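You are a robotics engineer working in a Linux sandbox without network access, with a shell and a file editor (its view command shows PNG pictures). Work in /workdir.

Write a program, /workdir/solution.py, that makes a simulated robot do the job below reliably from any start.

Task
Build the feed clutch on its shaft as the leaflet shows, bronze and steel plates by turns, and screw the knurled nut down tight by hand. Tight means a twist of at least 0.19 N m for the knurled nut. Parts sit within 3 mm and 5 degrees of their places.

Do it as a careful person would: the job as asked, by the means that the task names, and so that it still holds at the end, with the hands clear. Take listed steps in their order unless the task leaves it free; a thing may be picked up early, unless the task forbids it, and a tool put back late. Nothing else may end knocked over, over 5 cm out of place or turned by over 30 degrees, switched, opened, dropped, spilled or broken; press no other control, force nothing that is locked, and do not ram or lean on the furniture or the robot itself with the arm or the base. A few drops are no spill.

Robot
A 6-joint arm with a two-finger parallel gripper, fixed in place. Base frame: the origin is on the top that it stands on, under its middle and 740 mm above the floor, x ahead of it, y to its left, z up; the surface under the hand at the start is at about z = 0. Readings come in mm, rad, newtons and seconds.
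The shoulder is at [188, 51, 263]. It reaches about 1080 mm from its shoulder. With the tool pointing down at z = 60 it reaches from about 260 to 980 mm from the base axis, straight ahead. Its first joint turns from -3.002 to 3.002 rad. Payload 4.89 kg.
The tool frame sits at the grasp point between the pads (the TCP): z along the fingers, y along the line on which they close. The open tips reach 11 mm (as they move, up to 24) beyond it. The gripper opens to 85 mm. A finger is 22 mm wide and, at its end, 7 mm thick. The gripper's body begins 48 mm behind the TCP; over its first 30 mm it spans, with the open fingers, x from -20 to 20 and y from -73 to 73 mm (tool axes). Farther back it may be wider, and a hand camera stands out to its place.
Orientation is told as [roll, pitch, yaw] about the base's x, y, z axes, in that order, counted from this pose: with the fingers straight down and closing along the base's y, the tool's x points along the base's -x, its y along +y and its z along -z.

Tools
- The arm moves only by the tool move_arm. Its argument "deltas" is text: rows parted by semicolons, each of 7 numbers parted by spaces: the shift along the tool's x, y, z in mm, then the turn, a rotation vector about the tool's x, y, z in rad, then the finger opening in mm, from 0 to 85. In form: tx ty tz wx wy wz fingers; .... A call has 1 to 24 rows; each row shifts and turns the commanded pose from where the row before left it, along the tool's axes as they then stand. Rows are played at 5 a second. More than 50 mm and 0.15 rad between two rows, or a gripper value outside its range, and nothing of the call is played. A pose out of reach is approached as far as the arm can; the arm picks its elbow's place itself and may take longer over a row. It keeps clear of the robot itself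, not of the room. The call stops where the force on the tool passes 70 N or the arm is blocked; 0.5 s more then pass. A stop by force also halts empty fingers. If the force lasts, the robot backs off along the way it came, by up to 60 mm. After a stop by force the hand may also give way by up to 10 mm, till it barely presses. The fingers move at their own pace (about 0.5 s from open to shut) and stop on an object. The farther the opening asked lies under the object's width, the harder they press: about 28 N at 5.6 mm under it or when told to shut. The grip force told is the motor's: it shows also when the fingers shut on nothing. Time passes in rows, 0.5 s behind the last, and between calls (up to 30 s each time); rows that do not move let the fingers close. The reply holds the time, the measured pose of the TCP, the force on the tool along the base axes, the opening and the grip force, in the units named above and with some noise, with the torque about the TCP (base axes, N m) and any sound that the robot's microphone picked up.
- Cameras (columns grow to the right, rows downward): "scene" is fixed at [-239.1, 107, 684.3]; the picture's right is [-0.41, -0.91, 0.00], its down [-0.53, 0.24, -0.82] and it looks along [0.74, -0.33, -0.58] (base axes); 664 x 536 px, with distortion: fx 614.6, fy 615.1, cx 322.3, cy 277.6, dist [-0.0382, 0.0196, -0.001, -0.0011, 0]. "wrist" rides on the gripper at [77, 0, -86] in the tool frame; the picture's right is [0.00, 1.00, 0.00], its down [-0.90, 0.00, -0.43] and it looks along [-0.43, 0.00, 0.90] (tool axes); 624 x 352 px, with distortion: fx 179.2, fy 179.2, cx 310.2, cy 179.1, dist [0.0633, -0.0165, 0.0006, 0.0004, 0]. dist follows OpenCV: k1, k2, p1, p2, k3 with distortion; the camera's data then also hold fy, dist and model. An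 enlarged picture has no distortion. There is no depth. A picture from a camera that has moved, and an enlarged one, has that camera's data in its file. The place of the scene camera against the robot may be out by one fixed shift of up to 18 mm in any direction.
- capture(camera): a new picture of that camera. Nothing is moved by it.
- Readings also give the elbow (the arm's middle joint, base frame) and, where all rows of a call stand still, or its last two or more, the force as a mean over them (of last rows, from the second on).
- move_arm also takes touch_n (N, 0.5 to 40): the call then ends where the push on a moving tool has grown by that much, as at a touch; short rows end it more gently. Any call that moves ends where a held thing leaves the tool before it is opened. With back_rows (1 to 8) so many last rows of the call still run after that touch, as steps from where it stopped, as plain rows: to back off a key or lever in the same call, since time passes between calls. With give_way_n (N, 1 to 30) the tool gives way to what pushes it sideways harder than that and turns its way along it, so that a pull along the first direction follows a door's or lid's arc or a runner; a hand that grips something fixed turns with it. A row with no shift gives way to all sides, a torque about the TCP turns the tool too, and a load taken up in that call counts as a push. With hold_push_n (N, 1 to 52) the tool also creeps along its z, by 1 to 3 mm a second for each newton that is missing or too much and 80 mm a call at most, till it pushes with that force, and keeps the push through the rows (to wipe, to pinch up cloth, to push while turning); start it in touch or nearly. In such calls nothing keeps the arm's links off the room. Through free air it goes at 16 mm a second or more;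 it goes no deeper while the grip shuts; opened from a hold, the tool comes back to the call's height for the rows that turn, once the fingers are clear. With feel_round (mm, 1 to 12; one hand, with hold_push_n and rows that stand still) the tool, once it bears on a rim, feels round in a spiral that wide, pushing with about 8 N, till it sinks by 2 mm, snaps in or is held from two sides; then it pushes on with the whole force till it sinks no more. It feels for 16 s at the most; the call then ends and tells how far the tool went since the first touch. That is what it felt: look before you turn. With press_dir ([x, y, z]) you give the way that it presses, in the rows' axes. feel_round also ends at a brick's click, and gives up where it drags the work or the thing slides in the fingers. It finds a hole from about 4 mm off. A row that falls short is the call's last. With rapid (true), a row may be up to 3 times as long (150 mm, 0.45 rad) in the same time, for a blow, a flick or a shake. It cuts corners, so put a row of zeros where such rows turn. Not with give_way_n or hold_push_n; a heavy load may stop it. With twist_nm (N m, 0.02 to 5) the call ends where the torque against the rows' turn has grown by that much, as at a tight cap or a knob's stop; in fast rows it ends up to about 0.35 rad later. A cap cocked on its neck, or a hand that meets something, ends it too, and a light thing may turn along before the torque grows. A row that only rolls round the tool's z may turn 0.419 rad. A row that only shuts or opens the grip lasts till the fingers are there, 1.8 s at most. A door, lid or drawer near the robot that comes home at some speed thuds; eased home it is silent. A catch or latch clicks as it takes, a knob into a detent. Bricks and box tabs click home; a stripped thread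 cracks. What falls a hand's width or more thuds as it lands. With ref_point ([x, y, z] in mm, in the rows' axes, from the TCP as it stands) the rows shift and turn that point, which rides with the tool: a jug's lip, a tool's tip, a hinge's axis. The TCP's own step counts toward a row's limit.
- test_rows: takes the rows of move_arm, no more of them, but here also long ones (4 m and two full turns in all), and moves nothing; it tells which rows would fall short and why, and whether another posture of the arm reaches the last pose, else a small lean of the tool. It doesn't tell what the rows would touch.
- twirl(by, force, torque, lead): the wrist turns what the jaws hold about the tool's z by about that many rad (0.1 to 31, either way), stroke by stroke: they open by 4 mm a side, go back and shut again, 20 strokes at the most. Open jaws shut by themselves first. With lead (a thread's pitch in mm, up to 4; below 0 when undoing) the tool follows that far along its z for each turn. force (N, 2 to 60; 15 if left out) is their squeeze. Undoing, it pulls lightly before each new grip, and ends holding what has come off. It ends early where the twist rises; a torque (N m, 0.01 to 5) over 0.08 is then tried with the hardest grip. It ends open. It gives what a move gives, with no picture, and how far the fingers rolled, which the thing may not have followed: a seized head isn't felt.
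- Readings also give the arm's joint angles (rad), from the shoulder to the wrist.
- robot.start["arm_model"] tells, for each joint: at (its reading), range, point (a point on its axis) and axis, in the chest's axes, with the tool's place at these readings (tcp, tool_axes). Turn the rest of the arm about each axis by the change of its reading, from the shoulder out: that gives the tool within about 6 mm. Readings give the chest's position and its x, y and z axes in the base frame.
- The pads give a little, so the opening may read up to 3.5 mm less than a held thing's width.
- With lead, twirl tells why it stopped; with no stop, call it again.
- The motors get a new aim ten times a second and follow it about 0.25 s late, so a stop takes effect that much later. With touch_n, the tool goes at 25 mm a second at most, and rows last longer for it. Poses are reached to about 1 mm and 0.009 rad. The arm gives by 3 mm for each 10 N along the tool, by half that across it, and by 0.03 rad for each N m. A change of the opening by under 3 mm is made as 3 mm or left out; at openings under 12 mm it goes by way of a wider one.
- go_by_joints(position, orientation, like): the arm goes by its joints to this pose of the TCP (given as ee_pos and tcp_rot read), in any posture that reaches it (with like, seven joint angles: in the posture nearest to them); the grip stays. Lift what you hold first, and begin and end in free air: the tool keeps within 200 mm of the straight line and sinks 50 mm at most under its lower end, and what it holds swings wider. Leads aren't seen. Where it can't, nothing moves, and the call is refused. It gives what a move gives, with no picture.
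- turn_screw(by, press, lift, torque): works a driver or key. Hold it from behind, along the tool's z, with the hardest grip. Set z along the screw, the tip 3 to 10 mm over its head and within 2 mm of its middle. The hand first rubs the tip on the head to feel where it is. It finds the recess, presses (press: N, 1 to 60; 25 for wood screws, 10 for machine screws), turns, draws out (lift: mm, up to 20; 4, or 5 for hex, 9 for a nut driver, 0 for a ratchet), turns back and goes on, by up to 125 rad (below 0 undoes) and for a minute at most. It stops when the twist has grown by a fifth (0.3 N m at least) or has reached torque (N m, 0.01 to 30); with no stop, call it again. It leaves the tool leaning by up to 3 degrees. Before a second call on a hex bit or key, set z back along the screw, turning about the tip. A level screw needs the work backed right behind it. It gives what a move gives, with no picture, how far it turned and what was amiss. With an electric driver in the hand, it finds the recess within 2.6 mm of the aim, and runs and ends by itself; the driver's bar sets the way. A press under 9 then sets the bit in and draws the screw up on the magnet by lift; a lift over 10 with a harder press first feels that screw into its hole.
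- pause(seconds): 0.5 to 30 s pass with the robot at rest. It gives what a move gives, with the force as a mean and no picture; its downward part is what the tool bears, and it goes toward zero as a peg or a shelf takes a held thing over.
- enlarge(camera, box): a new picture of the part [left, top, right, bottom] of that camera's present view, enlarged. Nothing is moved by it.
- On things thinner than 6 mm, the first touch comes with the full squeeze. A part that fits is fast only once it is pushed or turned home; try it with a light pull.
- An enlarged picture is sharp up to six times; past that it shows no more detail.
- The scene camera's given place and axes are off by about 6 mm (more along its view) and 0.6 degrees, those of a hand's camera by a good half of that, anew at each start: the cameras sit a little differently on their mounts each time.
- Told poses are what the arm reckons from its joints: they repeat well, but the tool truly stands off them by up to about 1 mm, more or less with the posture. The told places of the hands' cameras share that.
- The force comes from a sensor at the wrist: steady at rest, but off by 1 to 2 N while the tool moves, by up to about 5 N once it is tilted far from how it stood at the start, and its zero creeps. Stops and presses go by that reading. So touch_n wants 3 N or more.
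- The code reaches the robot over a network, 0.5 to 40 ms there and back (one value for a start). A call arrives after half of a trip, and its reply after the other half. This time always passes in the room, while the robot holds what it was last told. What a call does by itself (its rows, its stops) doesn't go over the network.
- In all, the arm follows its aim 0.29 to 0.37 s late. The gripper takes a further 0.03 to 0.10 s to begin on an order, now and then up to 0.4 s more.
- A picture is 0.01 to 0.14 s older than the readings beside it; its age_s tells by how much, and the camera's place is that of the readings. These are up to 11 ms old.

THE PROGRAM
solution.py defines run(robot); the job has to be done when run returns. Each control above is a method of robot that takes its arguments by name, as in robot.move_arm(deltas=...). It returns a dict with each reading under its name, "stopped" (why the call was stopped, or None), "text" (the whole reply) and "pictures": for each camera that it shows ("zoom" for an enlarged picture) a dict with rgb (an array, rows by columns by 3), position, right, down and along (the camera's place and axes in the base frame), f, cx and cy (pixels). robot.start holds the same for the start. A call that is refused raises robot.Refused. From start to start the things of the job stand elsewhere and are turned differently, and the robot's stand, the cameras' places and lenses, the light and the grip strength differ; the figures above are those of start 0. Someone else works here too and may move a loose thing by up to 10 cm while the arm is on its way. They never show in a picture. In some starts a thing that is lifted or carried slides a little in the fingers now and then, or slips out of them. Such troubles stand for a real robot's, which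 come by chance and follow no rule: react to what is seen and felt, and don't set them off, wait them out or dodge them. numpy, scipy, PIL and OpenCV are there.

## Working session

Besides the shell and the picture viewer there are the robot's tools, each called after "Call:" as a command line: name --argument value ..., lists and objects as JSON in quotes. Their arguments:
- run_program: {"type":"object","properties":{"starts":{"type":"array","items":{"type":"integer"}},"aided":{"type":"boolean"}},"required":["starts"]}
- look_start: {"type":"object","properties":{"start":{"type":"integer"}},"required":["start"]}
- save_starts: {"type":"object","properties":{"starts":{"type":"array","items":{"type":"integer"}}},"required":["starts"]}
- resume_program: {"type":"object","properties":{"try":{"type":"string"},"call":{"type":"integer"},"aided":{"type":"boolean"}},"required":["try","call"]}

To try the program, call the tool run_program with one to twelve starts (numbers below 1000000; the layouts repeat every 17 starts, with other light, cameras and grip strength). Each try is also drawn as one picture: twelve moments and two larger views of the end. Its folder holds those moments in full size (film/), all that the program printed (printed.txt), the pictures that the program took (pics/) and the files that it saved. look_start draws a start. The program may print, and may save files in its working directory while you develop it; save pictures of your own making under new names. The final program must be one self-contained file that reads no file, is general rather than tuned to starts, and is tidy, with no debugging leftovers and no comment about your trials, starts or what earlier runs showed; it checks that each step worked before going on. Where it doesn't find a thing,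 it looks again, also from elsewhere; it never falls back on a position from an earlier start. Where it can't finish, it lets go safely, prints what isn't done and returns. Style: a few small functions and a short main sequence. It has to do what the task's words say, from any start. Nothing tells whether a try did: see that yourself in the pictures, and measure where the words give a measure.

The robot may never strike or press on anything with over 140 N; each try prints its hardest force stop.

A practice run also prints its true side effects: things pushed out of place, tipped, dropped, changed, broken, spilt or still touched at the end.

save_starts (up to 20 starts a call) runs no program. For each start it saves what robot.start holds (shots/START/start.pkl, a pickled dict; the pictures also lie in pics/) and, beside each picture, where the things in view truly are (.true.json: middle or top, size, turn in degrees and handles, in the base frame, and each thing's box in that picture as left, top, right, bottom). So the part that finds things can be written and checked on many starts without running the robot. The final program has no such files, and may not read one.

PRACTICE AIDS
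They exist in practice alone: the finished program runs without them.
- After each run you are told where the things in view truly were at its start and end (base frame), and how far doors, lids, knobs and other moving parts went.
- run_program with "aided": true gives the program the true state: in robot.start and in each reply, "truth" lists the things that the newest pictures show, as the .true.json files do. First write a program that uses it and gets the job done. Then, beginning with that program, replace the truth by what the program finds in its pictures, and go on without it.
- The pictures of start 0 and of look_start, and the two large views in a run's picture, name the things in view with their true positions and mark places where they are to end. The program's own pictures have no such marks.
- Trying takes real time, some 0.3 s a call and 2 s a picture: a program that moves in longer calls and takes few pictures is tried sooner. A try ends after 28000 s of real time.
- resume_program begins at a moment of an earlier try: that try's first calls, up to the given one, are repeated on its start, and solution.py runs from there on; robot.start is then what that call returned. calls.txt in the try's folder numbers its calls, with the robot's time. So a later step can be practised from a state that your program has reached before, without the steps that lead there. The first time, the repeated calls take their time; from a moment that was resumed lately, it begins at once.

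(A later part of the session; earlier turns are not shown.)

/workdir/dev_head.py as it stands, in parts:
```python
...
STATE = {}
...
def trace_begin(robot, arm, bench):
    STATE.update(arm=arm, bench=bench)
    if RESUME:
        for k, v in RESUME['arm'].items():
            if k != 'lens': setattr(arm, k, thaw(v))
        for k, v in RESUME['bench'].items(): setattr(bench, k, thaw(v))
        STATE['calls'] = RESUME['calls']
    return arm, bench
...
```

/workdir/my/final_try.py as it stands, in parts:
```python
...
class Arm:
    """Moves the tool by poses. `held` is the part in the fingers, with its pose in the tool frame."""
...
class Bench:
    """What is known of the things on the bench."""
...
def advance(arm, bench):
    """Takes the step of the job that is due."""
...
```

```bash
cd /workdir && cat src/f_bench.py src/g_survey.py
```

```text
class Bench:
    """What is known of the things on the bench."""

    PEDESTAL = 24.0

    def __init__(self):
        self.stand, self.grey = None, None
        self.boards, self.leaflet, self.pegs = [], [], []
        self.loose, self.stack = [], []
        self.fallen = set()      # the kinds of part that may lie any way up
        self.doubts = []         # places where a part was looked for in vain
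        self.searches = 0        # how often the bench was searched in vain
        self.unchecked = False   # the next part may be on the shaft already
        self.tamps = 0           # how often it was found caught there
        self.tight = False

    def missing(self):
        """The parts that are neither on the shaft nor known to lie anywhere."""
        return Counter(ORDER[len(self.stack):]) - Counter(part.kind for part in self.loose)

    def due(self):
        return ORDER[len(self.stack)]

    def next_part(self):
        """Of the loose parts of the kind that is due, the one that lies flattest and nearest."""
        parts = [part for part in self.loose if part.kind is self.due()]
        return min(parts, key=lambda part: apart(part.middle, self.stand[:3, 3]) + 900 * tilt_of(part.frame), default=None)

    def seat(self, count=None):
        """Where the next part belongs, or the one that follows so many."""
        return raised(self.stand, SHAFT_SEAT + sum(part.kind.rise for part in self.stack[:count]))

    def floors(self):
        plates = [Block(raised(board, 7), (134, 124, 7), 6) for board in self.boards]
        return plates + ([] if self.stand is None else [Block(raised(self.stand, 6), (54, 36, 6), 6)])

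    def fixtures(self):
        return [*ROBOT_FOOT, *self.leaflet, *self.pegs]

    def shaft(self):
        if self.stand is None:
            return []
        bolts = [post(self.stand @ pose((x, y, 0)), 7, 19) for x, y in product((-48, 48), (-30, 30))]
        return [post(self.stand, 22, 27), post(self.stand, 8, SHAFT_TOP + 2), *bolts]

    def built(self):
        """The parts on the shaft. The hub's flange lies within the drum, so only its splines count."""
        return [post(part.frame, 15, HUB.height) if part.kind is SPLINED_HUB else part.block(0) for part in self.stack]

    def obstacles(self, but=None, floors=True):
        parts = [part.block() for part in self.loose if part is not but] + self.built()
        return self.fixtures() + self.shaft() + parts + ([TABLE, *self.floors()] if floors else [])

    def under_fingers(self, kind):
        """What the fingertips may only just clear. The lugs of bronze plates are held outside the drum."""
        return [TABLE, *self.floors(), *([] if kind is BRONZE_PLATE else self.built())]

    def hiding(self, place, but=None):
        """Tests for points in the things that stand near a place."""
        near = [part.hides for part in self.loose + self.stack if part is not but and apart(part.middle, place) < 110]
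        return near + [lambda points: STAND.contains(carry(inv(self.stand), points))]

    def occupied(self, place):
        return any(apart(part.middle, place) < part.kind.shape.radius + 14 for part in self.loose)

    def add(self, part):
        """Notes a loose part, and the peg that it sits on."""
        self.loose.append(part)
        known = any(apart(peg.frame[:3, 3], part.middle) < 15 for peg in self.pegs)
        if abs(part.frame[2, 3] - self.PEDESTAL) < 1 and not known:
            radius = min(part.kind.shape.radius - 3, 22)
            self.pegs += [post(at_height(part.frame, 0), *size) for size in ((radius, self.PEDESTAL), (radius - 6, 30))]

    def supports(self, kind, place, doubt):
        """The heights on which a part may rest at a place that is known to within `doubt`."""
        gaps = [(floor.distance(place, level=True), 2 * floor.half[2]) for floor in self.floors()]
        heights = [top for gap, top in gaps if gap < doubt] + [0.0] * all(gap > -doubt for gap, _ in gaps)
        return heights + [self.PEDESTAL] * (kind.shape.height < 6 and BOARD.height in heights)

    def rested(self, kind, frame, eye, highest=False):
        """The pose shifted along the line of sight till the part rests on the nearest or the highest support."""
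        if kind.reversible and tilt_of(frame) > np.pi / 2:
            frame = frame @ pose(kind.shape.height * UP, (np.pi, 0, 0))
        sight = unit(frame[:3, 3] - eye)
        if tilt_of(frame) < 8 * DEG:
            drops = np.array(self.supports(kind, frame[:3, 3], 4)) - frame[2, 3]
            return pose(sight / sight[2] * (max(drops) if highest else drops[np.abs(drops - 2).argmin()])) @ upright(frame)
        frame = frame @ spin(0 if kind.folds else np.arctan2(frame[2, 1], frame[2, 0]))
        shifts = np.arange(-20, 20, 0.5)[:, None] * sight
        rims = carry(frame, kind.shape.rims) + shifts[:, None]
        gaps = np.array([floor.distance(rims).min(1) for floor in (TABLE, *self.floors())])
        afloat, sunk = np.abs(gaps).min(0).clip(0, 2), (-2 - gaps.min(0)).clip(0)
        return pose(shifts[np.argmin(afloat + 3 * sunk + 0.25 * norm(shifts, axis=1))]) @ frame

    def tilts(self, kind, place):
        """The tilts in degrees at which a part may have come to rest about a place."""
        shape, fallen = kind.shape, kind in self.fallen
        props = [abs(floor.distance(place, level=True)) for floor in self.floors()]
        if fallen:
            props += [block.distance(place, level=True) for block in self.pegs + self.fixtures() + self.shaft()]
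            props += [part.block().distance(place, level=True) for part in self.loose if apart(part.middle, place) > 12]
        propped = min(props) < shape.radius + 12
        if shape.height < 6:
            return [15, 40] * bool(fallen and propped)
        return [18, 30, 45] * bool(propped) + ([90] if kind.reversible else [90, 110, 180]) * fallen

    def postures(self, kind, place):
        """Poses in which a part may lie about a place: the flat ones and the others."""
        shape = kind.shape
        turns = np.arange(0, 2 * np.pi / kind.folds, 12 * DEG)[:8] if kind.folds else [0]
        heights = self.supports(kind, place, 20)
        flat, leaning = [pose((*place[:2], z), (0, 0, turn)) for z in heights for turn in turns], []
        for tilt, way, turn in product(self.tilts(kind, place), range(0, 360, 30), turns[::2]):
            frame = pose(place, heading(way * DEG) * tilt * DEG) @ pose(-UP * shape.height / 2, (0, 0, turn))
            leaning.append(raised(frame, min(heights) - carry(frame, shape.rims)[:, 2].min()))
        return flat, leaning

    def looks_right(self, kind, frame, view):
        """Whether the part has its kind's colour, allowing for shadow, sheen and glare that washes it out."""
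        shade = view.shade_of(kind.shape, frame) - self.grey
        gains = (1, 1.6) if shade[0] > 0.55 else (1,)
        return max(kind.suits(shade * (1, gain, gain), shadow=0.3, sheen=0.6) for gain in gains) > 0.25

    def locate(self, part, *views):
        """Fits a part to one or two views, near where it is thought to lie: (score, part)."""
        kind, place = part.kind, part.middle
        flat, leaning = self.postures(kind, place)
        score, frame = fit_in_views(kind, flat, views, (9, 9, 9, 1e-4, 1e-4, 0.3))
        if leaning:
            other, tilted = fit_in_views(kind, [*leaning, part.frame], views, (9, 9, 3, 0.2, 0.2, 0.3))
            likely = any(abs(tilt_of(tilted) / DEG - tilt) < 20 for tilt in self.tilts(kind, place))
            if other > score + 0.04 and tilt_of(tilted) > 8 * DEG and likely:
                score, frame = other, tilted
        score *= self.looks_right(kind, frame, views[0])
        return score, Part(kind, self.rested(kind, frame, views[0].eye, highest=len(views) == 1))

    def forget(self, kind):
        """Gives up where the parts of a kind were thought to be."""
        self.loose = [part for part in self.loose if part.kind is not kind]
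        self.fallen.add(kind)

    def out_of_sight(self, points, eye, margin=10):
        """Which points on the bench lie in or behind fixed things, or far from the job."""
        rays = points[..., None, :] + np.linspace(0, 0.7, 30)[:, None] * (eye - points)[..., None, :]
        blocks = (*ROBOT_FOOT, *self.leaflet, post(self.stand, 22 if self.stack else 0, self.seat()[2, 3] + 30))
        hidden = np.min([block.distance(rays).min(-1) for block in blocks], 0) < margin
        near_job = np.min([floor.distance(points, level=True) for floor in self.floors()], 0) < 230
        return hidden | ~near_job


def leaflet_blocks(edge):
    """The two leaves of the standing leaflet and the wall behind it, from the frame of its lower front edge."""
    front = edge @ pose(turn=(60 * DEG, 0, 0)) @ pose((0, 158, -4))
    back = edge @ pose((0, 220, 0), (104 * DEG, 0, 0)) @ pose((0, 140, 0))
    wall = Block(edge @ pose((0, 290, 500)), (900, 100, 500))
    return [Block(front, (211, 158, 4), margin=2), Block(back, (211, 140, 4), margin=10), wall]


# ------------------------------------------------------------ looking about

def visit(arm, bench, place, yaw):
    """Brings the open hand, pointing down, as near to the place as there is room for."""
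    shifts = sorted(product(range(-300, 301, 30), range(-300, 301, 30), (0, 70)), key=norm)
    for near in np.array_split(shifts, range(20, len(shifts), 100)):
        tools = np.stack([looking_down(place + shift, yaw) for shift in near])
        free = (clearance(tools, hand_balls(85), bench.obstacles()) > 25) & (posture(tools)[0] > 8)
        if free.any():
            arm.opening = 85.0
            return arm.travel(tools[free.argmax()], bench.obstacles())
    raise Setback("a place to look from is out of reach")


def find_stand(arm, bench):
    """Finds the blue plate with the shaft, going round the robot if the first pictures do not show it."""
    views = [View(picture) for picture in arm.robot.start["pictures"].values()]
    for bearing in (0, -50, 50, -100, 100, -150, 150):
        for guess in stand_guesses(views)[:2]:
            place = guess[:3, 3]
            if not 250 < apart(place, AXIS) < 900:
                continue
            visit(arm, bench, place + 400 * UP, bearing_of(place))
            view = arm.close_up(place + 50 * UP, 130)
            turned = [guess @ spin(turn) for turn in np.arange(0, np.pi, 8 * DEG)]
            score, frame = search(STAND, turned, view, 50, (20, 20, 3, 0.01, 0.01, 0.2))
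            if score > 0.3:
                return upright(frame)
        visit(arm, bench, AXIS + 520 * heading(bearing * DEG) + 420 * UP, bearing * DEG)
        views = arm.panorama()
    raise Setback("the shaft is nowhere to be seen")


def calibrate(views, stand):
    """Fits the camera's seat on the hand and the stand's pose together: (mount error, stand)."""
    def unpack(values):
        return pose(values[:3], values[3:6]), pose((*values[6:8], 0), (0, 0, values[8]))

    def misses(values):
        error, frame = unpack(values)
        parts = [np.arctan(v.misfit(m, frame, v.told @ error)) * np.sqrt(m[3]) for v, m in zip(views, matches)]
        return np.concatenate([*parts, values[:3] / 3, values[3:6] / 0.007])

    frames = [search(STAND, [stand], view, 14, (9, 9, 9, 0.02, 0.02, 0.1))[1] for view in views]
    values = np.r_[np.zeros(6), stand[:2, 3], yaw_of(stand)]
    for reach in (1.0, 1.0, 0.7):
        matches = [view.match(STAND, frame, reach) for view, frame in zip(views, frames)]
        values = least_squares(misses, values, x_scale=[1, 1, 1, 0.01, 0.01, 0.01, 1, 1, 0.01]).x
        error, stand = unpack(values)
        frames = [stand] * len(views)
        for view in views:
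            view.camera = view.told @ error
    return error, stand


def find_furniture(bench, views):
    """Finds the two parts boards and the leaflet."""
    centre = bench.stand[:3, 3]
    plan = Plan(centre, 640, 4, BOARD.height)
    boards = plan.oblongs(plan.blend(views, woody), 280, 260, 0.4)[:2]
    bench.boards = [refine(BOARD, board, views, (6, 6, 0.1, 0.001, 0.001, 0.05), (6, 4, 2))[1] for _, board in boards]
    plan = Plan(centre, 520, 4, 0)
    paper = plan.blend(views, lambda colours: np.clip(colours[..., 0] / 0.5, 0, 1))
    sheets = plan.oblongs(paper, 420, 60, 0.45, within=340, open_back=True)
    trace('furniture', None, boards=[(round(float(a), 2), b[:2, 3]) for a, b in boards], sheets=[(round(float(a), 2), b[:2, 3], round(yaw_of(b) / DEG)) for a, b in sheets])
    if len(boards) < 2 or not sheets:
        bench.searches += 1
        raise Setback("the parts boards or the leaflet are not to be seen")
    bench.leaflet = leaflet_blocks(sheets[0][1] @ pose((0, -30, 0)))


def study_stand(arm, bench):
    """Looks at the stand from all sides and two heights, and learns the bench and the camera from that."""
    stand = find_stand(arm, bench)
    place = stand[:3, 3] * (1, 1, 0)
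    rolls = (np.array([-135, -45, 45, 135]) + (0, -20, 20)[bench.searches % 3]) * DEG
    close, wide = [], []
    for yaw, aside in zip(bearing_of(place) + rolls, (-80, -80, 80, 80)):
        visit(arm, bench, place + 340 * UP + aside * heading(bearing_of(place) + np.pi / 2), yaw)
        close.append(arm.close_up(place + 50 * UP, 100))
        wide += arm.panorama()
    arm.mount_error, bench.stand = calibrate(close, stand)
    for view in wide:
        view.camera = view.told @ arm.mount_error
        trace('wide', view)
    bench.grey = np.percentile([bench_grey(shades(view.rgb[::4, ::4])) for view in wide], 35, axis=0)
    find_furniture(bench, wide)
    place = bench.stand[:3, 3]
    for yaw in bearing_of(place) + rolls[::-1]:
        visit(arm, bench, place + 170 * UP, yaw)
        close += [arm.close_up(place + 12 * UP, 75), arm.close_up(place + 110 * UP, 30)]
    arm.mount_error, bench.stand = calibrate(close, bench.stand)
    for view in close:
        trace('cal', view, stand=bench.stand)


def lookouts(bench):
    """Places and headings from which the bench is searched, first along the row of boards, then beside it.

    Each new search turns the camera on, and every other one is made from lower down.
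    """
    first, second = (board[:3, 3] for board in bench.boards)
    row = unit((second - first) * (1, 1, 0))
    row *= np.sign(row @ (first + second - 2 * AXIS)) or 1
    yaw, height = np.arctan2(row[1], row[0]) + 100 * DEG * bench.searches, (330, 220)[bench.searches % 2]
    for aside, turn in ((0, 0), (130, 0.6), (-130, -0.6)):
        for along in (-450, -150, 150, 450)[::-1 if aside > 0 else 1]:
            place = (first + second) / 2 + along * row + aside * np.cross(UP, row)
            yield np.r_[place[:2], height], yaw + turn


def identify(arm, bench):
    """Yields the missing parts that show from where the tool is: (score, part)."""
    seen, strictness = [], max(0.5, 0.75 ** bench.searches)
    for view in arm.panorama():
        plan = Plan(view.eye, 400, 2.5, 22)
        hidden = bench.out_of_sight(plan.points[::3, ::3], view.eye).repeat(3, 0).repeat(3, 1)
        seen += sightings(view, plan, set(bench.missing()), hidden[:len(plan.points), :len(plan.points)], strictness)
    seen.sort(key=lambda sighting: -sighting[0])
    while seen:
        place = seen[0][2]
        here = {kind: at for _, kind, at in seen[::-1] if apart(at, place) < 25}
        seen = [sighting for sighting in seen if apart(sighting[2], place) >= 25]
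        doubtful = sum(apart(doubt, place) < 25 for doubt in bench.doubts) > 1
        if bench.occupied(place) or doubtful or here.keys().isdisjoint(bench.missing()):
            continue
        view = arm.close_up(place, 55, bench.hiding(place))
        fits = [bench.locate(Part(kind, pose(at - UP * kind.shape.height / 2)), view) for kind, at in here.items()]
        trace('fit', view, here=here, fits=fits)
        score, part = max(fits, key=lambda fit: fit[0])
        if score > 0.3 and not bench.out_of_sight(part.middle, view.eye, margin=0):
            yield score, part


def survey(arm, bench):
    """Looks for the parts whose places are not known. A poor fit counts only if no good one turns up."""
    here, poor = (arm.tool[:3, 3] * (1, 1, 0) + 300 * UP, yaw_of(arm.tool @ TOOL_DOWN)), []
    for place, yaw in [here] * bool(bench.fallen) + list(lookouts(bench)):
        visit(arm, bench, place, yaw)
        for score, part in identify(arm, bench):
            if score > 0.45:
                bench.add(part)
            else:
                poor.append((score, part))
        if not bench.missing():
            break
    for _, part in sorted(poor, key=lambda fit: -fit[0]):
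        if part.kind in bench.missing() and not bench.occupied(part.middle):
            bench.add(part)
    trace('survey', None, missing=[k.name for k in bench.missing().elements()])
    if bench.next_part() is None:
        bench.doubts, bench.loose, bench.unchecked = [], [], True
        bench.searches += 1
        raise Setback(f"the {bench.due().name} is nowhere to be seen")
```

```bash
cd /workdir && cat src/h_handling.py src/j_main.py
```

```text
# ------------------------------------------------------ taking and putting down

SPARE_OPENING = 12.0
HOVER = 45.0


def backed(tools, distance):
    return tools @ pose((0, 0, -distance))


def grasp_pose(kind, way, lean, grip):
    """The tool's pose in the part's frame. A positive lean brings the camera over the part."""
    height, beyond = grip
    turned = pose(height * UP, (0, 0, way * DEG)) @ pose(turn=(0, lean * DEG, 0))
    return backed(turned @ TOOL_DOWN, tip_reach(kind.width) - beyond)


def lies_low(tools):
    """Whether hand or wrist would come down among things that the camera has not seen."""
    return (-tools[:, 2, 2] < np.cos(66 * DEG)) | (posture(tools)[1][..., 2].min(1) < 100)


def plan_grasp(arm, bench, part, shift=np.zeros(3)):
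    """The tool's pose for the grasp that has room and leans least, or None."""
    kind, best = part.kind, (-np.inf, None)
    things, floors = bench.obstacles(but=part, floors=False), bench.under_fingers(kind)
    wide, shut = hand_balls(kind.width + SPARE_OPENING), hand_balls(kind.width)
    for lean in sorted([*range(-32, 181, 8), *range(-48, -180, -8)], key=abs):
        awkward = 0.08 * abs(lean) + 3 * (abs(lean) > kind.lean)
        if 6 - awkward < best[0]:
            break
        ranks = np.repeat(range(len(kind.grips)), len(kind.ways))
        grasps = np.stack([grasp_pose(kind, way, lean, grip) for grip in kind.grips for way in kind.ways])
        tools = pose(shift) @ part.frame @ grasps
        room = np.min([clearance(backed(tools, back), wide, things) for back in (0, 10, 20, 30, HOVER)], 0)
        above = np.minimum(clearance(tools, wide, floors), clearance(tools, shut, floors))
        merit = np.minimum(room, 6) - awkward - ranks - 0.2 * arm.effort(tools) - (tools[:, 2, 2] > -0.62)
        merit[(room < 0) | (above < 0.3) | lies_low(tools)] = -np.inf
        best = max(best, (merit.max(), tools[merit.argmax()]), key=lambda choice: choice[0])
    return best[1]


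def look_at(arm, bench, part):
    shape = part.kind.shape
    return arm.close_up(part.middle, shape.radius + shape.height / 3 + 16, bench.hiding(part.middle, but=part))


def approach(arm, bench, part):
    """Brings the hand over a loose part and measures its pose from two places on the way."""
    kind, goal = part.kind, plan_grasp(arm, bench, part)
    yaw = bearing_of(part.middle) if goal is None else yaw_of(goal @ TOOL_DOWN)
    aside = min((70 * heading(yaw + turn * DEG) for turn in (90, -90)),
                key=lambda shift: abs(apart(part.middle + shift, AXIS) - 580))
    visit(arm, bench, part.middle + aside + 150 * UP, yaw)
    far = look_at(arm, bench, part)
    score, seen = bench.locate(part, far)
    trace('far', far, score=score, part=seen)
    if score < 0.3:
        raise Setback(f"the {kind.name} is no longer where it was seen")
    part.frame = seen.frame
    goal = plan_grasp(arm, bench, part)
    if goal is None:
        visit(arm, bench, part.middle - aside + 110 * UP, yaw)
    else:
        arm.travel(backed(goal, HOVER), bench.obstacles())
    near = look_at(arm, bench, part)
    score, seen = bench.locate(part, near, far)
    trace('near', near, score=score, part=seen)
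    if score < 0.28:
        raise Setback(f"the {kind.name} has moved")
    part.frame = seen.frame


def take(arm, bench, part):
    """Closes the fingers on a part whose pose is known."""
    kind, goal = part.kind, plan_grasp(arm, bench, part)
    if goal is None:
        raise Setback(f"there is no room to take hold of the {kind.name}")
    arm.opening = kind.width + SPARE_OPENING
    arm.travel(backed(goal, HOVER - 15), bench.obstacles(but=part))
    if not arm.line(goal, touch_n=6) and norm((arm.tool - goal)[:3, 3]) > 2.5:
        arm.line(backed(goal, HOVER))
        raise Setback(f"the fingers met something on the way to the {kind.name}")
    if kind.shape.height < 6 and clearance(goal[None], hand_balls(kind.width), [TABLE, *bench.floors()])[0] < 1.5:
        arm.line(raised(goal, -7), step=1, touch_n=4)
        arm.line(raised(arm.tool, tip_reach(kind.width) - tip_reach(arm.opening)))
    arm.grip(0)
    trace('gripped', None, gap=arm.gap, off=(arm.tool - goal)[:3, 3], lean=np.arccos(-(inv(goal) @ part.frame)[2, 2].clip(-1, 1)) / DEG)
    if not -6 < arm.gap - kind.width < 3:
        arm.grip(kind.width + SPARE_OPENING)
        arm.line(backed(goal, HOVER))
        raise Setback(f"the fingers did not close on the {kind.name}")
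    arm.held = Part(kind, inv(arm.tool) @ part.frame)


def tracks(bench, part):
    """Ways along which the part can slide on its floor without meeting anything, the short ones first."""
    rims, blocks = carry(part.frame, part.kind.shape.rims[::4]) + 2 * UP, bench.obstacles(but=part)
    floors = set(bench.supports(part.kind, part.middle, 15))
    for length, way in product((25, 50, 80, 120), CHANCE.permutation(range(0, 360, 20))):
        track = np.linspace(0, length, 9)[:, None] * heading(way * DEG)
        gaps = np.min([block.distance(rims + track[:, None]).min(1) for block in blocks], 0)
        if gaps.min() > min(gaps[0], 1) - 1 and floors.issuperset(bench.supports(part.kind, part.middle + track[-1], 15)):
            yield track


def plan_drag(arm, bench, part):
    """The shut hand's pose just over the part, and a shift after which there is room to grip the part."""
    blocks, top = bench.obstacles(but=part), carry(part.frame, part.kind.shape.rims)[:, 2].max()
    leans, yaws = np.array(list(product((0, 15, -15, 30, -30, 45, -45), range(0, 360, 30)))).T * DEG
    tips = [pose((*part.middle[:2], top + 3 + 9 * abs(lean)), yaw * UP) @ pose(turn=(0, lean, 0)) for lean, yaw in zip(leans, yaws)]
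    tools = backed(np.stack(tips) @ TOOL_DOWN, tip_reach(0))
    for track in tracks(bench, part):
        room = np.min([clearance(pose(shift) @ tools, hand_balls(0), blocks) for shift in (30 * UP, *track)], 0)
        merit = np.where(room > 3, np.minimum(room, 10) - 12 * np.abs(leans) - 0.2 * arm.effort(tools), -np.inf)
        if room.max() > 3 and all(plan_grasp(arm, bench, part, share * track[-1]) is not None for share in (0.8, 1)):
            return tools[merit.argmax()], track[-1]
    raise Setback(f"there is no room to take hold of the {part.kind.name}")


def drag_clear(arm, bench, part):
    """Slides a part that lies too close to something into the open, with the fingertips on its top."""
    tool, shift = plan_drag(arm, bench, part)
    arm.opening = 0.0
    arm.travel(raised(tool, 30), bench.obstacles())
    arm.line(raised(tool, -14), step=3, touch_n=4)
    trace('drag', None, down=(arm.tool - tool)[2, 3], shift=shift, lean=tilt_of(tool @ TOOL_DOWN) / DEG)
    arm.press(5, part.middle, shift=shift)
    arm.line(raised(arm.aim, 40))
    part.frame = pose(shift) @ part.frame
    bench.fallen.add(part.kind)


def pick_up(arm, bench, part):
    bench.doubts.append(part.middle)
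    approach(arm, bench, part)
    if plan_grasp(arm, bench, part) is None:
        return drag_clear(arm, bench, part)
    take(arm, bench, part)
    bench.doubts.pop()
    bench.loose.remove(part)
    arm.line(raised(arm.aim, 25), touch_n=15)
    if arm.stopped:
        raise Setback(f"the {part.kind.name} did not come up")


def is_awkward(held):
    """Whether the part sits too much aslant in the fingers to go on the shaft."""
    return np.arccos(-held.frame[2, 2].clip(-1, 1)) > (held.kind.lean + 7) * DEG


def free_places(bench, radius):
    """Clear places on the boards, those at an easy distance from the robot first."""
    grid = [(x, y, BOARD.height) for x, y in product(range(-105, 106, 15), range(-90, 91, 15))]
    places = np.vstack([carry(board, grid) for board in bench.boards])
    room = np.min([block.distance(places + 10 * UP) for block in bench.obstacles(floors=False)], 0) - radius
    merit = np.minimum(room, 50) - 0.1 * np.abs(apart(places, AXIS) - 580)
    return [places[i] for i in np.argsort(-merit) if room[i] > 12]


def plan_put_down(arm, bench):
    """The tool's pose that stands the held part on a clear place, upright if the hand has room for that."""
    held = arm.held
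    things, floors = bench.obstacles(floors=False), [TABLE, *bench.floors()]
    level = inv(held.frame)
    towards_plumb = unit(np.cross(level[:3, 2], -UP))
    for tilt, place in product((0, 15, 30, 45, 60, 68, 90, 135, 180), free_places(bench, held.kind.shape.radius)[:60:3]):
        frame = pose(turn=tilt * DEG * towards_plumb) @ pose(-UP * held.kind.shape.height / 2)
        frame = raised(frame, -carry(frame, held.kind.shape.rims)[:, 2].min())
        tools = np.stack([pose(place, yaw * DEG * UP) @ frame @ level for yaw in range(0, 360, 15)])
        wide = hand_balls(arm.gap + SPARE_OPENING)
        room = np.min([clearance(t, wide, things) for t in (tools, backed(tools, HOVER), raised(tools, 20))], 0)
        merit = np.minimum(room, 15) - arm.effort(tools)
        merit[(room < 4) | (clearance(tools, hand_balls(arm.gap), floors) < -3) | lies_low(tools)] = -np.inf
        if merit.max() > -np.inf:
            return tools[merit.argmax()]
    raise Setback(f"there is no room to put the {held.kind.name} down")


def put_down(arm, bench):
    """Stands the held part on a board, so that it can be taken afresh."""
    goal = plan_put_down(arm, bench)
    arm.travel(raised(goal, 20), bench.obstacles())
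    arm.line(raised(goal, -15), step=2, touch_n=4)
    part = arm.carried()
    trace('put', None, part=part, stop=arm.stopped[:40])
    arm.let_go(SPARE_OPENING)
    if tilt_of(part.frame) < 55 * DEG:
        part.frame = at_height(upright(part.frame), BOARD.height)
    bench.loose.append(part)
    arm.line(backed(arm.aim, HOVER))


# -------------------------------------------------------------------- the job

PATIENCE = 60


def advance(arm, bench):
    """Takes the step of the job that is due."""
    if not bench.leaflet:
        study_stand(arm, bench)
    elif len(bench.stack) == len(ORDER):
        tighten(arm, bench)
    elif arm.held and is_awkward(arm.held):
        put_down(arm, bench)
    elif arm.held:
        mount(arm, bench)
    elif bench.unchecked:
        check_shaft(arm, bench)
    elif bench.next_part() is None:
        survey(arm, bench)
    else:
        pick_up(arm, bench, bench.next_part())


def withdraw(arm, bench):
    """Puts down what is in the fingers and takes the open hand up and clear."""
    if arm.held:
        put_down(arm, bench)
    visit(arm, bench, arm.tool[:3, 3] * (1, 1, 0) + 300 * UP, yaw_of(arm.tool @ TOOL_DOWN))


def recover(arm, bench):
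    """Forgets what may no longer be true after a setback, and gets clear."""
    arm.failures.append(arm.goal)
    if bench.leaflet and len(bench.stack) < len(ORDER) and not arm.held:
        bench.forget(bench.due())
        bench.unchecked |= bool(apart(arm.tool[:3, 3], bench.stand[:3, 3]) < 40)
    try:
        withdraw(arm, bench)
    except (Setback, arm.robot.Refused) as setback:
        print(f"Setback while getting clear: {setback}.")


def run(robot):
    arm, bench, steps = Arm(robot), Bench(), Counter()
    arm, bench = trace_begin(robot, arm, bench)
    while not bench.tight and steps[len(bench.stack)] < PATIENCE:
        steps[len(bench.stack)] += 1
        trace_step(arm, bench)
        try:
            advance(arm, bench)
        except (Setback, robot.Refused) as setback:
            print(f"Setback: {setback}.")
            trace('setback', None, why=setback)
            steps[len(bench.stack)] += 4
            recover(arm, bench)
    recover(arm, bench)
    undone = [f"fit the {kind.name}" for kind in ORDER[len(bench.stack):]] + ["tighten the knurled nut"]
    print("The clutch is built and its nut is tight." if bench.tight else f"Not done: {', '.join(undone)}.")
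```

```bash
cd /workdir && cat src/i_mounting.py; cat final.py build.sh
```

```text
# --------------------------------------------------------- building the clutch

THREAD_PITCH = 1.75
NUT_TORQUE = 0.35
WIGGLE, ONE_SPLINE = (3, -6, 10, -14, 7), (5,) * 13


def measure_held(arm, bench):
    """Measures how the part sits in the fingers."""
    kind, expected = arm.held.kind, arm.carried()
    view = arm.close_up(expected.middle, kind.shape.radius + kind.shape.height / 4 + 6)
    grip = carry(arm.tool, (0, 0, tip_reach(arm.gap) - 4))
    swung = [pose(grip, arm.tool[:3, 1] * tilt * DEG) @ pose(-grip) @ expected.frame for tilt in (0, -10, 10, -20, 20)]
    score, frame = fit_part(kind, swung, view, 10, (4, 4, 4, 0.2, 0.2, 0.2))
    trace('held', view, score=score, part=Part(kind, frame), expected=expected.frame)
    if score < 0.25 or not bench.looks_right(kind, frame, view):
        raise Setback(f"the {kind.name} is not to be made out in the fingers")
    arm.held.frame = inv(arm.tool) @ frame


def placings(bench, kind):
    """The poses in which a part fits on its seat: lugs in the drum's slots, teeth between the hub's splines."""
    seat = bench.seat()
    for part in bench.stack:
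        if (kind, part.kind) in ((BRONZE_PLATE, CLUTCH_DRUM), (STEEL_PLATE, SPLINED_HUB)):
            seat = seat @ spin(yaw_of(inv(seat) @ part.frame))
    count = kind.folds or 24
    return np.stack([seat @ spin(2 * np.pi * i / count) for i in range(count)])


def carry_to_shaft(arm, bench):
    """Holds the part over the shaft, turned so that the hand has room all the way down."""
    options = placings(bench, arm.held.kind)
    heights = (SHAFT_TOP + 12, max(options[0, 2, 3], 70))
    high, low = (at_height(options, z) @ inv(arm.held.frame) for z in heights)
    blocks = [TABLE, *bench.fixtures(), *(part.block() for part in bench.loose)]
    room = np.minimum(clearance(high, hand_balls(85), blocks), clearance(low, hand_balls(85), blocks))
    merit = np.minimum(room, 20) - arm.effort(high)
    if room[merit.argmax()] < 2:
        raise Setback(f"the hand has no room at the shaft as it holds the {arm.held.kind.name}")
    arm.travel(high[merit.argmax()], bench.obstacles())


def aim_at_shaft(arm, bench):
    """Lines the held part up just over the shaft's tip. Returns its pose on its seat."""
    now = arm.carried()
    placing = min(placings(bench, now.kind), key=lambda option: abs(yaw_of(inv(option) @ now.frame)))
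    if not now.kind.folds:
        placing = placing @ spin(yaw_of(inv(placing) @ now.frame))
    arm.settle(at_height(placing, SHAFT_TOP + 3) @ inv(arm.held.frame))
    return placing


def release_height(bench, held, placing):
    """How low the hand can bring the part's foot."""
    heights = np.arange(placing[2, 3] + 0.5, SHAFT_TOP, 0.5)
    tools = at_height(np.tile(placing, (len(heights), 1, 1)), heights) @ inv(held.frame)
    blocks = bench.fixtures() + bench.shaft() + bench.under_fingers(held.kind)
    blocked = clearance(tools, hand_balls(held.kind.width + 1), blocks) < 0.3
    return heights[blocked].max(initial=heights[0] - 0.5) + 0.5


def work_down(arm, bench, depth, turns=WIGGLE):
    """Lowers the tool by so much along the shaft, and tells whether it got there.

    Where it catches, it pushes lightly and tries these turns.
    """
    goal = arm.tool[2, 3] - depth
    for _ in range(4):
        arm.line(at_height(arm.aim, goal), step=3, touch_n=8)
        caught = arm.tool[2, 3]
        trace('lowered', None, short=caught - goal, at=(arm.carried().frame - bench.stand)[:3, 3] if arm.held else None)
        if caught < goal + 1.2:
            return True
        for turn in (0, *turns):
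            arm.press(6, bench.stand[:3, 3], turn * DEG)
            trace('pressed', None, turn=turn, short=arm.tool[2, 3] - goal)
            if arm.stopped:
                arm.press(6, bench.stand[:3, 3], -np.sign(turn) * 2 * DEG)
                break
            if arm.tool[2, 3] < max(caught - 3, goal + 1.2):
                break
        else:
            break
    return False


def start_nut(arm, bench):
    """Turns the nut on under a light push, and tells by a light pull whether its thread has caught."""
    arm.line(raised(arm.aim, -9), step=1.5, touch_n=4)
    arm.press(5, bench.stand[:3, 3], -70 * DEG)
    trace('started', None, at=(arm.carried().frame - bench.stand)[:3, 3], stop=arm.stopped)
    caught = not arm.line(raised(arm.aim, 7), step=1, touch_n=10)
    trace('pulled', None, at=(arm.carried().frame - bench.stand)[:3, 3], caught=caught, F=STATE['reply']['contact_force'])
    return caught


def thread(arm, bench):
    """Slides the held part down the shaft as far as the hand gets; tells whether it went over the tip.

    The pressure plate hides its splines, so it is turned on and on till they drop in.
    """
    kind, placing = arm.held.kind, aim_at_shaft(arm, bench)
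    if kind is KNURLED_NUT:
        return start_nut(arm, bench)
    depth = arm.carried().frame[2, 3] - release_height(bench, arm.held, placing)
    work_down(arm, bench, depth, ONE_SPLINE if kind is PRESSURE_PLATE else WIGGLE)
    return arm.carried().frame[2, 3] < THREAD_TOP - 4


def draw_off(arm):
    """Lifts the held part to just above the shaft."""
    arm.line(raised(arm.aim, SHAFT_TOP + 12 - arm.carried().frame[2, 3]), step=5, touch_n=15)


def mount(arm, bench):
    """Threads the held part on the shaft and lets it go as near its seat as the hand gets."""
    kind = arm.held.kind
    carry_to_shaft(arm, bench)
    for _ in range(3):
        measure_held(arm, bench)
        if is_awkward(arm.held):
            return
        if thread(arm, bench):
            break
        draw_off(arm)
    else:
        raise Setback(f"the {kind.name} does not go over the shaft's tip")
    arm.let_go(8)
    bench.unchecked = True
    arm.line(at_height(arm.aim, max(arm.aim[2, 3] + 30, SHAFT_TOP + 20)))


def views_of_shaft(arm, bench):
    """Close views of the shaft from one side after another, the first from where the hand is if that will do."""
    place, yaw = bench.stand[:3, 3], yaw_of(arm.tool @ TOOL_DOWN)
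    nut = next((part for part in bench.stack if part.kind is KNURLED_NUT), None)
    ready = apart(arm.tool[:3, 3], place) < 25 and tilt_of(arm.tool @ TOOL_DOWN) < 10 * DEG and arm.tool[2, 3] < 200
    for turn in (0, 70, -70):
        if turn or not ready:
            visit(arm, bench, place + 175 * UP, yaw + turn * DEG)
        if arm.gap < 80:
            arm.grip(85)
        yield arm.close_up(place + 90 * UP, 62, bench.hiding(place, but=nut))


def caught_poses(kind, seat):
    """Poses in which a part may hang above its seat. Plates catch no higher than on the hub, and lean as they do."""
    turns = np.arange(0, 2 * np.pi / kind.folds, 15 * DEG) if kind.folds else [0]
    ways = [heading(way * DEG) for way in range(0, 360, 45) if kind.shape.height < 15]
    lies = [pose(), *(pose(aside * np.cross(way, UP), tilt * DEG * way) for way in ways for aside, tilt in ((1, 17), (3.5, 9)))]
    rises = np.arange(0, (95 if kind in PLATES else SHAFT_TOP + 2) - seat[2, 3], 3)
    return [raised(seat, rise) @ lie @ spin(turn) for rise, lie, turn in product(rises, lies, turns)]


def fit_on_shaft(bench, kind, seat, view):
    """The part as it shows on the shaft, on its seat or caught above it, or None."""
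    score, frame = refine(kind.shape, seat, [view], (0.4, 0.4, 3, 0.02, 0.02, 0.1))
    if score < 0.5:
        guesses = sorted(caught_poses(kind, seat), key=lambda guess: -view.slide(kind.shape, guess, 0)[0])
        fits = [refine(kind.shape, guess, [view], (2, 2, 4, 0.1, 0.1, 0.2), (3, 2, 1.2, 0.7, 0.5)) for guess in guesses[:10]]
        other, caught = max(fits, key=lambda fit: fit[0])
        if other > score + 0.08:
            score, frame = other, caught
    trace('seated', view, score=score, part=Part(kind, frame), off=(frame - seat)[:3, 3])
    if score > 0.3 and frame[2, 3] > seat[2, 3] - 3.5 and bench.looks_right(kind, frame, view):
        return Part(kind, frame)
    return None


def find_on_shaft(arm, bench, kind, seat):
    """Looks for a part on the shaft: (part or None, the last view)."""
    for view in views_of_shaft(arm, bench):
        part = fit_on_shaft(bench, kind, seat, view)
        if part:
            break
    return part, view


def over_shaft(arm, bench, yaws, opening):
    """Brings the empty hand right over the shaft, at the heading among these that suits it best."""
    tools = np.stack([looking_down(bench.stand[:3, 3] + (SHAFT_TOP + 45) * UP, yaw) for yaw in yaws])
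    room = clearance(at_height(tools, 100), hand_balls(opening), bench.fixtures())
    above = tools[np.argmax(np.minimum(room, 20) - arm.effort(tools))]
    arm.travel(above, bench.obstacles())
    arm.opening = opening
    arm.settle(above)


def tamp(arm, bench, part):
    """Sets the fingertips on a plate that has caught on the hub, slides it to the middle and works it down."""
    centre = bench.stand[:3, 3]
    aside = (part.middle + 4 * part.frame[:3, 2] - centre) * (1, 1, 0)
    over_shaft(arm, bench, np.arctan2(aside[1], aside[0]) + np.array([0, np.pi]), 32.0)
    low = bench.stack[1].frame[2, 3] + DRUM.height - 2 + tip_reach(arm.gap)
    arm.line(pose(aside) @ arm.aim)
    if not arm.line(at_height(arm.aim, low), step=3, touch_n=4):
        trace('touched', None, short=arm.tool[2, 3] - low, aside=aside)
        arm.press(4, centre, shift=-aside)
        trace('dragged', None, short=arm.tool[2, 3] - low)
        work_down(arm, bench, arm.tool[2, 3] - low)
    arm.line(at_height(arm.aim, SHAFT_TOP + 30))


def follow_drum(bench, view):
    """The drum turns freely on the shaft, so its turn is measured anew."""
    drum = bench.stack[1]
    view.blockers = view.blockers[:1] + bench.hiding(drum.middle, but=drum)
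    fits = [refine(DRUM, drum.frame @ spin(turn * DEG), [view], (0.3, 0.3, 1, 0.001, 0.001, 0.1)) for turn in range(0, 90, 6)]
    score, frame = max(fits, key=lambda fit: fit[0])
    if score < fits[0][0] + 0.05:
        score, frame = fits[0]
    trace('drum', None, score=score, yaw=yaw_of(frame) / DEG)
    if score > 0.25:
        drum.frame = drum.frame @ spin(yaw_of(inv(drum.frame) @ frame))


def free_caught(arm, bench, part):
    """Tamps a plate that has caught. What does not go down that way is taken off the shaft again."""
    on_drum = part.kind is BRONZE_PLATE and tilt_of(part.frame) < 5 * DEG and part.frame[2, 3] > 84
    bench.tamps += 1
    if part.kind in PLATES and not on_drum and bench.tamps % 3:
        tamp(arm, bench, part)
    else:
        take(arm, bench, part)
        draw_off(arm)


def check_shaft(arm, bench):
    """Counts the part that is due as fitted if it lies on its seat, and frees it if it has caught."""
    kind, seat = bench.due(), bench.seat()
    part, view = find_on_shaft(arm, bench, kind, placings(bench, kind)[0])
    highest = SHAFT_TOP + 2 if kind is KNURLED_NUT else seat[2, 3] + 3.5
    seated = part and part.frame[2, 3] < highest and tilt_of(part.frame) < 5 * DEG
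    if seated:
        part.frame = seat @ spin(yaw_of(inv(seat) @ part.frame))
        bench.stack.append(part)
        bench.tamps = 0
        arm.failures.clear()
    if BRONZE_PLATE in ORDER[len(bench.stack):][:1]:
        follow_drum(bench, view)
    if part and not seated:
        free_caught(arm, bench, part)
    bench.unchecked = bool(part and not seated and not arm.held)


def nut_height(arm, bench):
    """How high the nut's foot stands on the shaft."""
    nut, _ = find_on_shaft(arm, bench, KNURLED_NUT, bench.seat(-1))
    if nut is None:
        bench.stack.pop()
        raise Setback("the knurled nut is not to be seen on the shaft")
    return nut.frame[2, 3]


def straddle_nut(arm, bench, foot):
    over_shaft(arm, bench, np.arange(0, 360, 15) * DEG, KNURLED_NUT.width + SPARE_OPENING)
    if not arm.line(at_height(arm.aim, foot + 3 + tip_reach(KNURLED_NUT.width)), step=5, touch_n=6):
        raise Setback("the fingers met something on the way to the knurled nut")


def final_twist(arm):
    """Grips the nut and turns on by small steps; returns the twist that it holds against."""
    idle = arm.twist
    arm.grip(0)
    for _ in range(12):
        arm.play([arm.aim @ spin(0.015)] * 3)
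        trace('twist', None, twist=arm.twist - idle)
        if arm.twist - idle > NUT_TORQUE:
            break
    twist = arm.twist - idle
    arm.let_go(SPARE_OPENING)
    return twist


def tighten(arm, bench):
    """Runs the nut down with the fingers, and checks that it lies on the collar and holds against a twist."""
    straddle_nut(arm, bench, nut_height(arm, bench))
    for _ in range(3):
        arm.twirl(by=16, torque=NUT_TORQUE, lead=THREAD_PITCH)
        if arm.stopped:
            break
    twist = final_twist(arm)
    arm.line(raised(arm.aim, 25))
    foot = nut_height(arm, bench)
    trace('tight', None, twist=twist, foot=foot)
    if foot < bench.seat(-1)[2, 3] + 3.5:
        bench.tight = twist > NUT_TORQUE
    elif twist > NUT_TORQUE:
        straddle_nut(arm, bench, foot)
        arm.twirl(by=-7, force=40, lead=-THREAD_PITCH)
        arm.let_go(SPARE_OPENING)
        raise Setback("the knurled nut bound before it was down")
"""Builds the final solution.py: the sources without their trace calls."""
import glob,re,sys,ast
text=''.join(open(f).read() for f in sorted(glob.glob('src/[a-y]_*.py')))
lines=[l for l in text.split('\n') if not re.match(r'\s*(trace\(|trace_step\(|arm, bench = trace_begin\()',l)]
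text='\n'.join(lines)
text=re.sub(r'\n    for view in close:\n(?=\n)','\n',text)
text=re.sub(r'\n{4,}','\n\n\n',text)
text=re.sub(r'\n+(# -{5,})',r'\n\n\n\1',text)
ast.parse(text); assert 'trace' not in text and 'STATE' not in text
open(sys.argv[1] if len(sys.argv)>1 else 'solution.py','w').write(text)
print(len(text.split('\n')),'lines; longest',max(map(len,text.split('\n'))))
#!/bin/bash
# build.sh main.py -> solution.py
cd /workdir; cat src/[a-y]_*.py "$@" > solution.py; python3 -m py_compile solution.py
```

```bash
cd /workdir && cat tr.sh; ls runs/044_start49 | head; grep -n "^13[1-8] " runs/044_start49/printed.txt | cut -c1-400; cat dev_head.py | head -80
```

```text
#!/bin/bash
# tr.sh RUN START [grep -v pattern]
grep -v "${3:- far \| near \| drum score}" /workdir/runs/$(printf %03d $1)_start$2/trace.txt | sed 's/  */ /g; s/\[ /[/g' | cut -c1-${W:-190}
calls.txt
film
film.png
log.pkl
pics
printed.txt
solution.py
trace.txt


import pickle, time, traceback, base64, types
LOG = []
RESUME = None
np.set_printoptions(suppress=True, precision=2, linewidth=200)
KINDS = {k.name: k for k in ORDER}
def slim(v):
    return None if v is None else dict(rgb=cv2.imencode('.jpg', v.rgb.astype(np.uint8), [1, 97])[1], told=v.told, camera=v.camera, f=v.focal, c=v.centre, tool=v.tool, gap=v.gap)
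def plain(x):
    if isinstance(x, Part): return (x.kind.name, x.frame.copy())
    if isinstance(x, Exception): return str(x)
    if isinstance(x, dict): return {getattr(k, 'name', k): plain(v) for k, v in x.items()}
    if isinstance(x, (list, tuple)): return [plain(v) for v in x]
    return x
def freeze(x):
    if isinstance(x, Part): return ('Part', x.kind.name, x.frame.copy())
    if isinstance(x, Kind): return ('Kind', x.name)
    if isinstance(x, Block): return ('Block', x.frame, x.half, x.rounding, x.margin)
    if isinstance(x, set): return ('set', [k.name for k in x])
    if isinstance(x, list): return [freeze(v) for v in x]
    return x
def thaw(x):
    if isinstance(x, tuple) and x and isinstance(x[0], str) and x[0] == 'set': return {KINDS[n] for n in x[1]}
    if isinstance(x, tuple) and x and isinstance(x[0], str): return Part(KINDS[x[1]], x[2]) if x[0] == 'Part' else KINDS[x[1]] if x[0] == 'Kind' else Block(*x[1:])
    if isinstance(x, list): return [thaw(v) for v in x]
    return x
STATE = {}
def snapshot():
    arm, bench = STATE['arm'], STATE['bench']
    a = {k: freeze(v) for k, v in vars(arm).items() if k not in ('robot', 'lens')}
    a['lens'] = dict(f=arm.lens['f'], cx=arm.lens['cx'], cy=arm.lens['cy'], shape=arm.lens['rgb'].shape)
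    return dict(arm=a, bench={k: freeze(v) for k, v in vars(bench).items()}, calls=STATE['calls'])
def trace(tag, view, **data):
    if data.pop('state', False): LOG.append(('state', None, snapshot(), STATE['calls']))
    LOG.append((tag, slim(view), plain(data), STATE['calls']))
    if tag in ('wide', 'fit', 'cal'): return
    def show(v):
        if isinstance(v, Part): return '%s %s yaw %.1f tilt %.1f' % (v.kind.name, v.frame[:3, 3].round(1), yaw_of(v.frame) / DEG, tilt_of(v.frame) / DEG)
        if isinstance(v, np.ndarray) and v.shape == (4, 4): return '%s' % v[:3, 3].round(1)
        if isinstance(v, (float, np.floating)): return '%.2f' % v
        return str(v)
    STATE['out'].write('%d %s %s\n' % (STATE['calls'], tag, ' '.join('%s=%s' % (k, show(v)) for k, v in data.items()))); STATE['out'].flush()
def trace_step(arm, bench):
    LOG.append(('state', None, snapshot(), STATE['calls']))
def instrument(robot):
    STATE.update(calls=0, out=open('trace.txt', 'w'))
    orig = Arm.picture
    def pic(self, *a):
        v = orig(self, *a); v.tool = self.tool.copy(); v.gap = self.gap; return v
    Arm.picture = pic
    for name in ('move_arm', 'enlarge', 'twirl', 'pause', 'test_rows', 'capture'):
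        def wrap(f, name=name):
            def g(**k):
                r = f(**k); STATE['calls'] += 1; STATE['reply'] = r
                extra = [l for l in r['text'].split('\n') if not l.startswith(('t:', 'ee_pos', 'tcp_rot', 'joint', 'elbow', 'chest', 'finger_', 'contact_force', 'mean force', 'ft_torque'))]
                extra = [l for l in extra if l and 'changed by as much as was asked' not in l and 'hardest press of' not in l and 'stops so far' not in l]
                if name != 'enlarge' and extra:
                    STATE['out'].write('%d   ! %s t=%.0f F=%s gap=%s %s\n' % (STATE['calls'], name, r['t'], r['contact_force'], r['finger_gap'], ' | '.join(extra)))
                return r
            return g
        setattr(robot, name, wrap(getattr(robot, name)))
def trace_begin(robot, arm, bench):
    STATE.update(arm=arm, bench=bench)
    if RESUME:
        for k, v in RESUME['arm'].items():
            if k != 'lens': setattr(arm, k, thaw(v))
        for k, v in RESUME['bench'].items(): setattr(bench, k, thaw(v))
        STATE['calls'] = RESUME['calls']
    return arm, bench
real_run = run
def experiment(robot): real_run(robot)
def run(robot):
    instrument(robot)
    if RESUME:
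        lens = dict(RESUME['arm']['lens']); lens['rgb'] = np.zeros(lens['shape'], np.uint8)
        robot.start['pictures'] = dict(wrist=lens)
    try:
        experiment(robot)
    except BaseException:
```

```bash
cd /workdir && cat > m_z.py <<'E'

def experiment(robot):
    arm, bench = trace_begin(robot, Arm(robot), Bench())
    orig = robot.move_arm
    def g(**k):
        r = orig(**k)
        print(STATE['calls'], {a: b for a, b in k.items() if a != 'deltas'}, k['deltas'][:70], '\n    ', r['ee_pos'], r['contact_force'], r['ft_torque'], r['finger_gap'], r['stopped'])
        return r
    robot.move_arm = g
    advance(arm, bench)
E
cat resume.py; cat m_y.py; python3 resume.py 44 129 49 m_z.py
```

```text
import sys,glob,pickle,base64,os
run,call=int(sys.argv[1]),int(sys.argv[2]); d=glob.glob(f'runs/{run:03d}_start{sys.argv[3] if len(sys.argv)>3 and sys.argv[3].isdigit() else "*"}')[0]
S=[x for t,_,x,c in pickle.load(open(d+'/log.pkl','rb')) if t=='state' and c<=call][-1]
open('my/resume_tail.py','w').write('RESUME = pickle.loads(base64.b64decode(%r))\n'%base64.b64encode(pickle.dumps(S)))
os.system('./build.sh dev_head.py my/resume_tail.py '+' '.join(a for a in sys.argv[3:] if a.endswith('.py')))
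print(d,'call',S['calls'],'stack',len(S['bench']['stack']),'held',S['arm']['held'] and S['arm']['held'][1])
def experiment(robot):
    arm, bench = trace_begin(robot, Arm(robot), Bench())
    n = len(bench.stack)
    for _ in range(12):
        try:
            advance(arm, bench)
        except Setback as s:
            trace('setback', None, why=s); recover(arm, bench)
        if len(bench.stack) > n: break
runs/044_start49 call 129 stack 3 held bronze plate
```

Call:
resume_program --try "044_start49" --call 129

```text
start 49: the program ran to its end; ended at 175 s after 6 calls; force stops 0; side effects: none; picture: runs/045_start49/film.png
truly, at the start (base frame, mm): thrust ring middle [116.0, 545.0, 26.0], turned -45.0 degrees; clutch drum middle [325.0, 274.0, 24.0], turned 112.0 degrees; lugged bronze plate middle [-12.0, 418.0, 26.0], turned -61.0 degrees; splined steel plate middle [319.0, -52.0, 26.0], turned -3.0 degrees; lugged bronze plate middle [53.0, 353.0, 26.0], turned -53.0 degrees; splined steel plate middle [405.0, -83.0, 26.0], turned 31.0 degrees; lugged bronze plate middle [118.0, 288.0, 26.0], turned -45.0 degrees; splined steel plate middle [492.0, -115.0, 26.0], turned 65.0 degrees; lugged bronze plate middle [52.0, 481.0, 26.0], turned -37.0 degrees; splined steel plate middle [350.0, 33.0, 26.0], turned 99.0 degrees; lugged bronze plate middle [117.0, 416.0, 26.0], turned -29.0 degrees; pressure plate middle [436.0, 1.0, 21.0], turned -20.0 degrees; clutch spring middle [240.0, 141.0, 18.0], turned 4.0 degrees; spring collar middle [381.0, 117.0, 27.0], turned -20.0 degrees; knurled nut middle [496.0, 53.0, 21.0], turned -103.0 degrees; leaflet middle [460.0, 419.0, 133.0], turned -46.0 degrees
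truly, at the end (base frame, mm): clutch drum middle [251.0, 209.0, 62.0], turned 134.0 degrees; splined hub middle [251.0, 208.0, 69.0], turned -46.0 degrees; lugged bronze plate middle [-12.0, 418.0, 26.0], turned -61.0 degrees; splined steel plate middle [319.0, -52.0, 26.0], turned -3.0 degrees; lugged bronze plate middle [53.0, 353.0, 26.0], turned -53.0 degrees; splined steel plate middle [405.0, -83.0, 26.0], turned 31.0 degrees; lugged bronze plate middle [252.0, 208.0, 54.0], turned -46.0 degrees; splined steel plate middle [492.0, -115.0, 26.0], turned 65.0 degrees; lugged bronze plate middle [52.0, 481.0, 26.0], turned -37.0 degrees; splined steel plate middle [350.0, 33.0, 26.0], turned 99.0 degrees; lugged bronze plate middle [117.0, 416.0, 26.0], turned -29.0 degrees; pressure plate middle [436.0, 1.0, 21.0], turned -20.0 degrees; clutch spring middle [240.0, 141.0, 18.0], turned 4.0 degrees; spring collar middle [381.0, 117.0, 27.0], turned -20.0 degrees; knurled nut middle [496.0, 53.0, 21.0], turned -103.0 degrees; parts board middle [114.0, 413.0, 14.0], turned -45.0 degrees
130 {} -26.59330 17.66438 -31.09647 0.00000 -0.00000 -0.05025 0.00000; -27.44 
     [251.1, 208.4, 162.8] [0.2, 0.1, -0.2] [-0.02, 0.05, 0.0] 60.8 None
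132 {} 0.31609 0.24497 9.83293 -0.02228 0.00156 0.00325 0.00000 
     [250.3, 207.9, 152.9] [0.7, 0.4, 0.3] [-0.03, 0.11, -0.01] 60.8 None
133 {'touch_n': 8} -0.00327 -0.06781 2.91028 -0.00000 -0.00000 -0.00000 0.00000; -0.00327 
     [251.0, 207.4, 89.3] [0.5, 0.2, 0.0] [-0.05, 0.08, 0.0] 60.8 None
134 {} 0.00000 -0.00000 0.00000 0.00000 0.00000 0.00000 68.80000 
     [251.0, 207.4, 88.9] [0.2, -0.1, 0.4] [-0.01, 0.02, -0.01] 68.7 None
135 {} 0.01792 0.71997 -32.53513 0.00000 0.00000 0.00000 68.80000; 0.01792 0. 
     [250.5, 207.2, 154.2] [0.2, 0.2, -0.2] [-0.02, 0.05, -0.02] 68.7 None
```

```bash
cd /workdir && for s in 47 52; do W=200 ./tr.sh 44 $s zzz | grep -B4 -A9 'did not close'; echo; done
```

```text
258 put part=steel plate [652.9 -325.9 15.7] yaw 30.0 tilt 15.0 stop=stopped in row 16: the force on the tool
262 far score=0.79 part=steel plate [648.1 -326.7 24. ] yaw 30.1 tilt 0.0
264 near score=0.77 part=steel plate [652.6 -325.8 14. ] yaw 30.1 tilt 0.0
269 gripped gap=0.00 off=[0.09 -0.3 2.1 ] lean=0.00
271 setback why=the fingers did not close on the steel plate
276 survey missing=[]
278 far score=0.78 part=steel plate [685. -367.6 24. ] yaw 25.5 tilt 0.0
280 near score=0.75 part=steel plate [688.8 -368.9 14. ] yaw 25.4 tilt 0.0
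285 gripped gap=49.90 off=[0.27 0.26 -0.3 ] lean=0.00
288 held score=0.81 part=steel plate [519.5 -275.4 146.9] yaw 59.4 tilt 0.3 expected=[519.1 -275.5 146.5]
290 lowered short=0.94 at=[-0.61 -0.39 86.84]
294 seated score=0.70 part=steel plate [520.3 -275.2 75.5] yaw -0.8 tilt 0.3 off=[0.14 0.41 1.08]
294 drum score=0.63 yaw=0.43
296 far score=0.87 part=bronze plate [854.7 -233. 24. ] yaw 71.8 tilt 0.0

280 put part=steel plate [667.7 -426.2 16.4] yaw 29.9 tilt 15.0 stop=stopped in row 14: the force on the tool
284 far score=0.76 part=steel plate [662.3 -425.4 24. ] yaw 29.1 tilt 0.0
286 near score=0.74 part=steel plate [667.1 -425.4 14. ] yaw 29.1 tilt 0.0
291 gripped gap=0.00 off=[0.63 0.56 1.6 ] lean=0.00
293 setback why=the fingers did not close on the steel plate
298 survey missing=[]
300 far score=0.76 part=steel plate [728. -399.9 24. ] yaw 16.1 tilt 0.0
302 near score=0.73 part=steel plate [732.6 -399.9 14. ] yaw 16.1 tilt 0.0
307 gripped gap=50.00 off=[-0.24 -0.07 -1.2 ] lean=0.00
310 held score=0.78 part=steel plate [570.3 -323.8 145.9] yaw 2.2 tilt 0.3 expected=[570.5 -324. 146.1]
312 lowered short=-0.86 at=[-0.11 -0.24 85.04]
316 seated score=0.70 part=steel plate [570.2 -324.4 76. ] yaw 1.5 tilt 0.5 off=[-0. 0.02 1.61]
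316 drum score=0.50 yaw=-0.85
318 far score=0.83 part=bronze plate [888.2 -279.6 24. ] yaw 65.9 tilt 0.0
```

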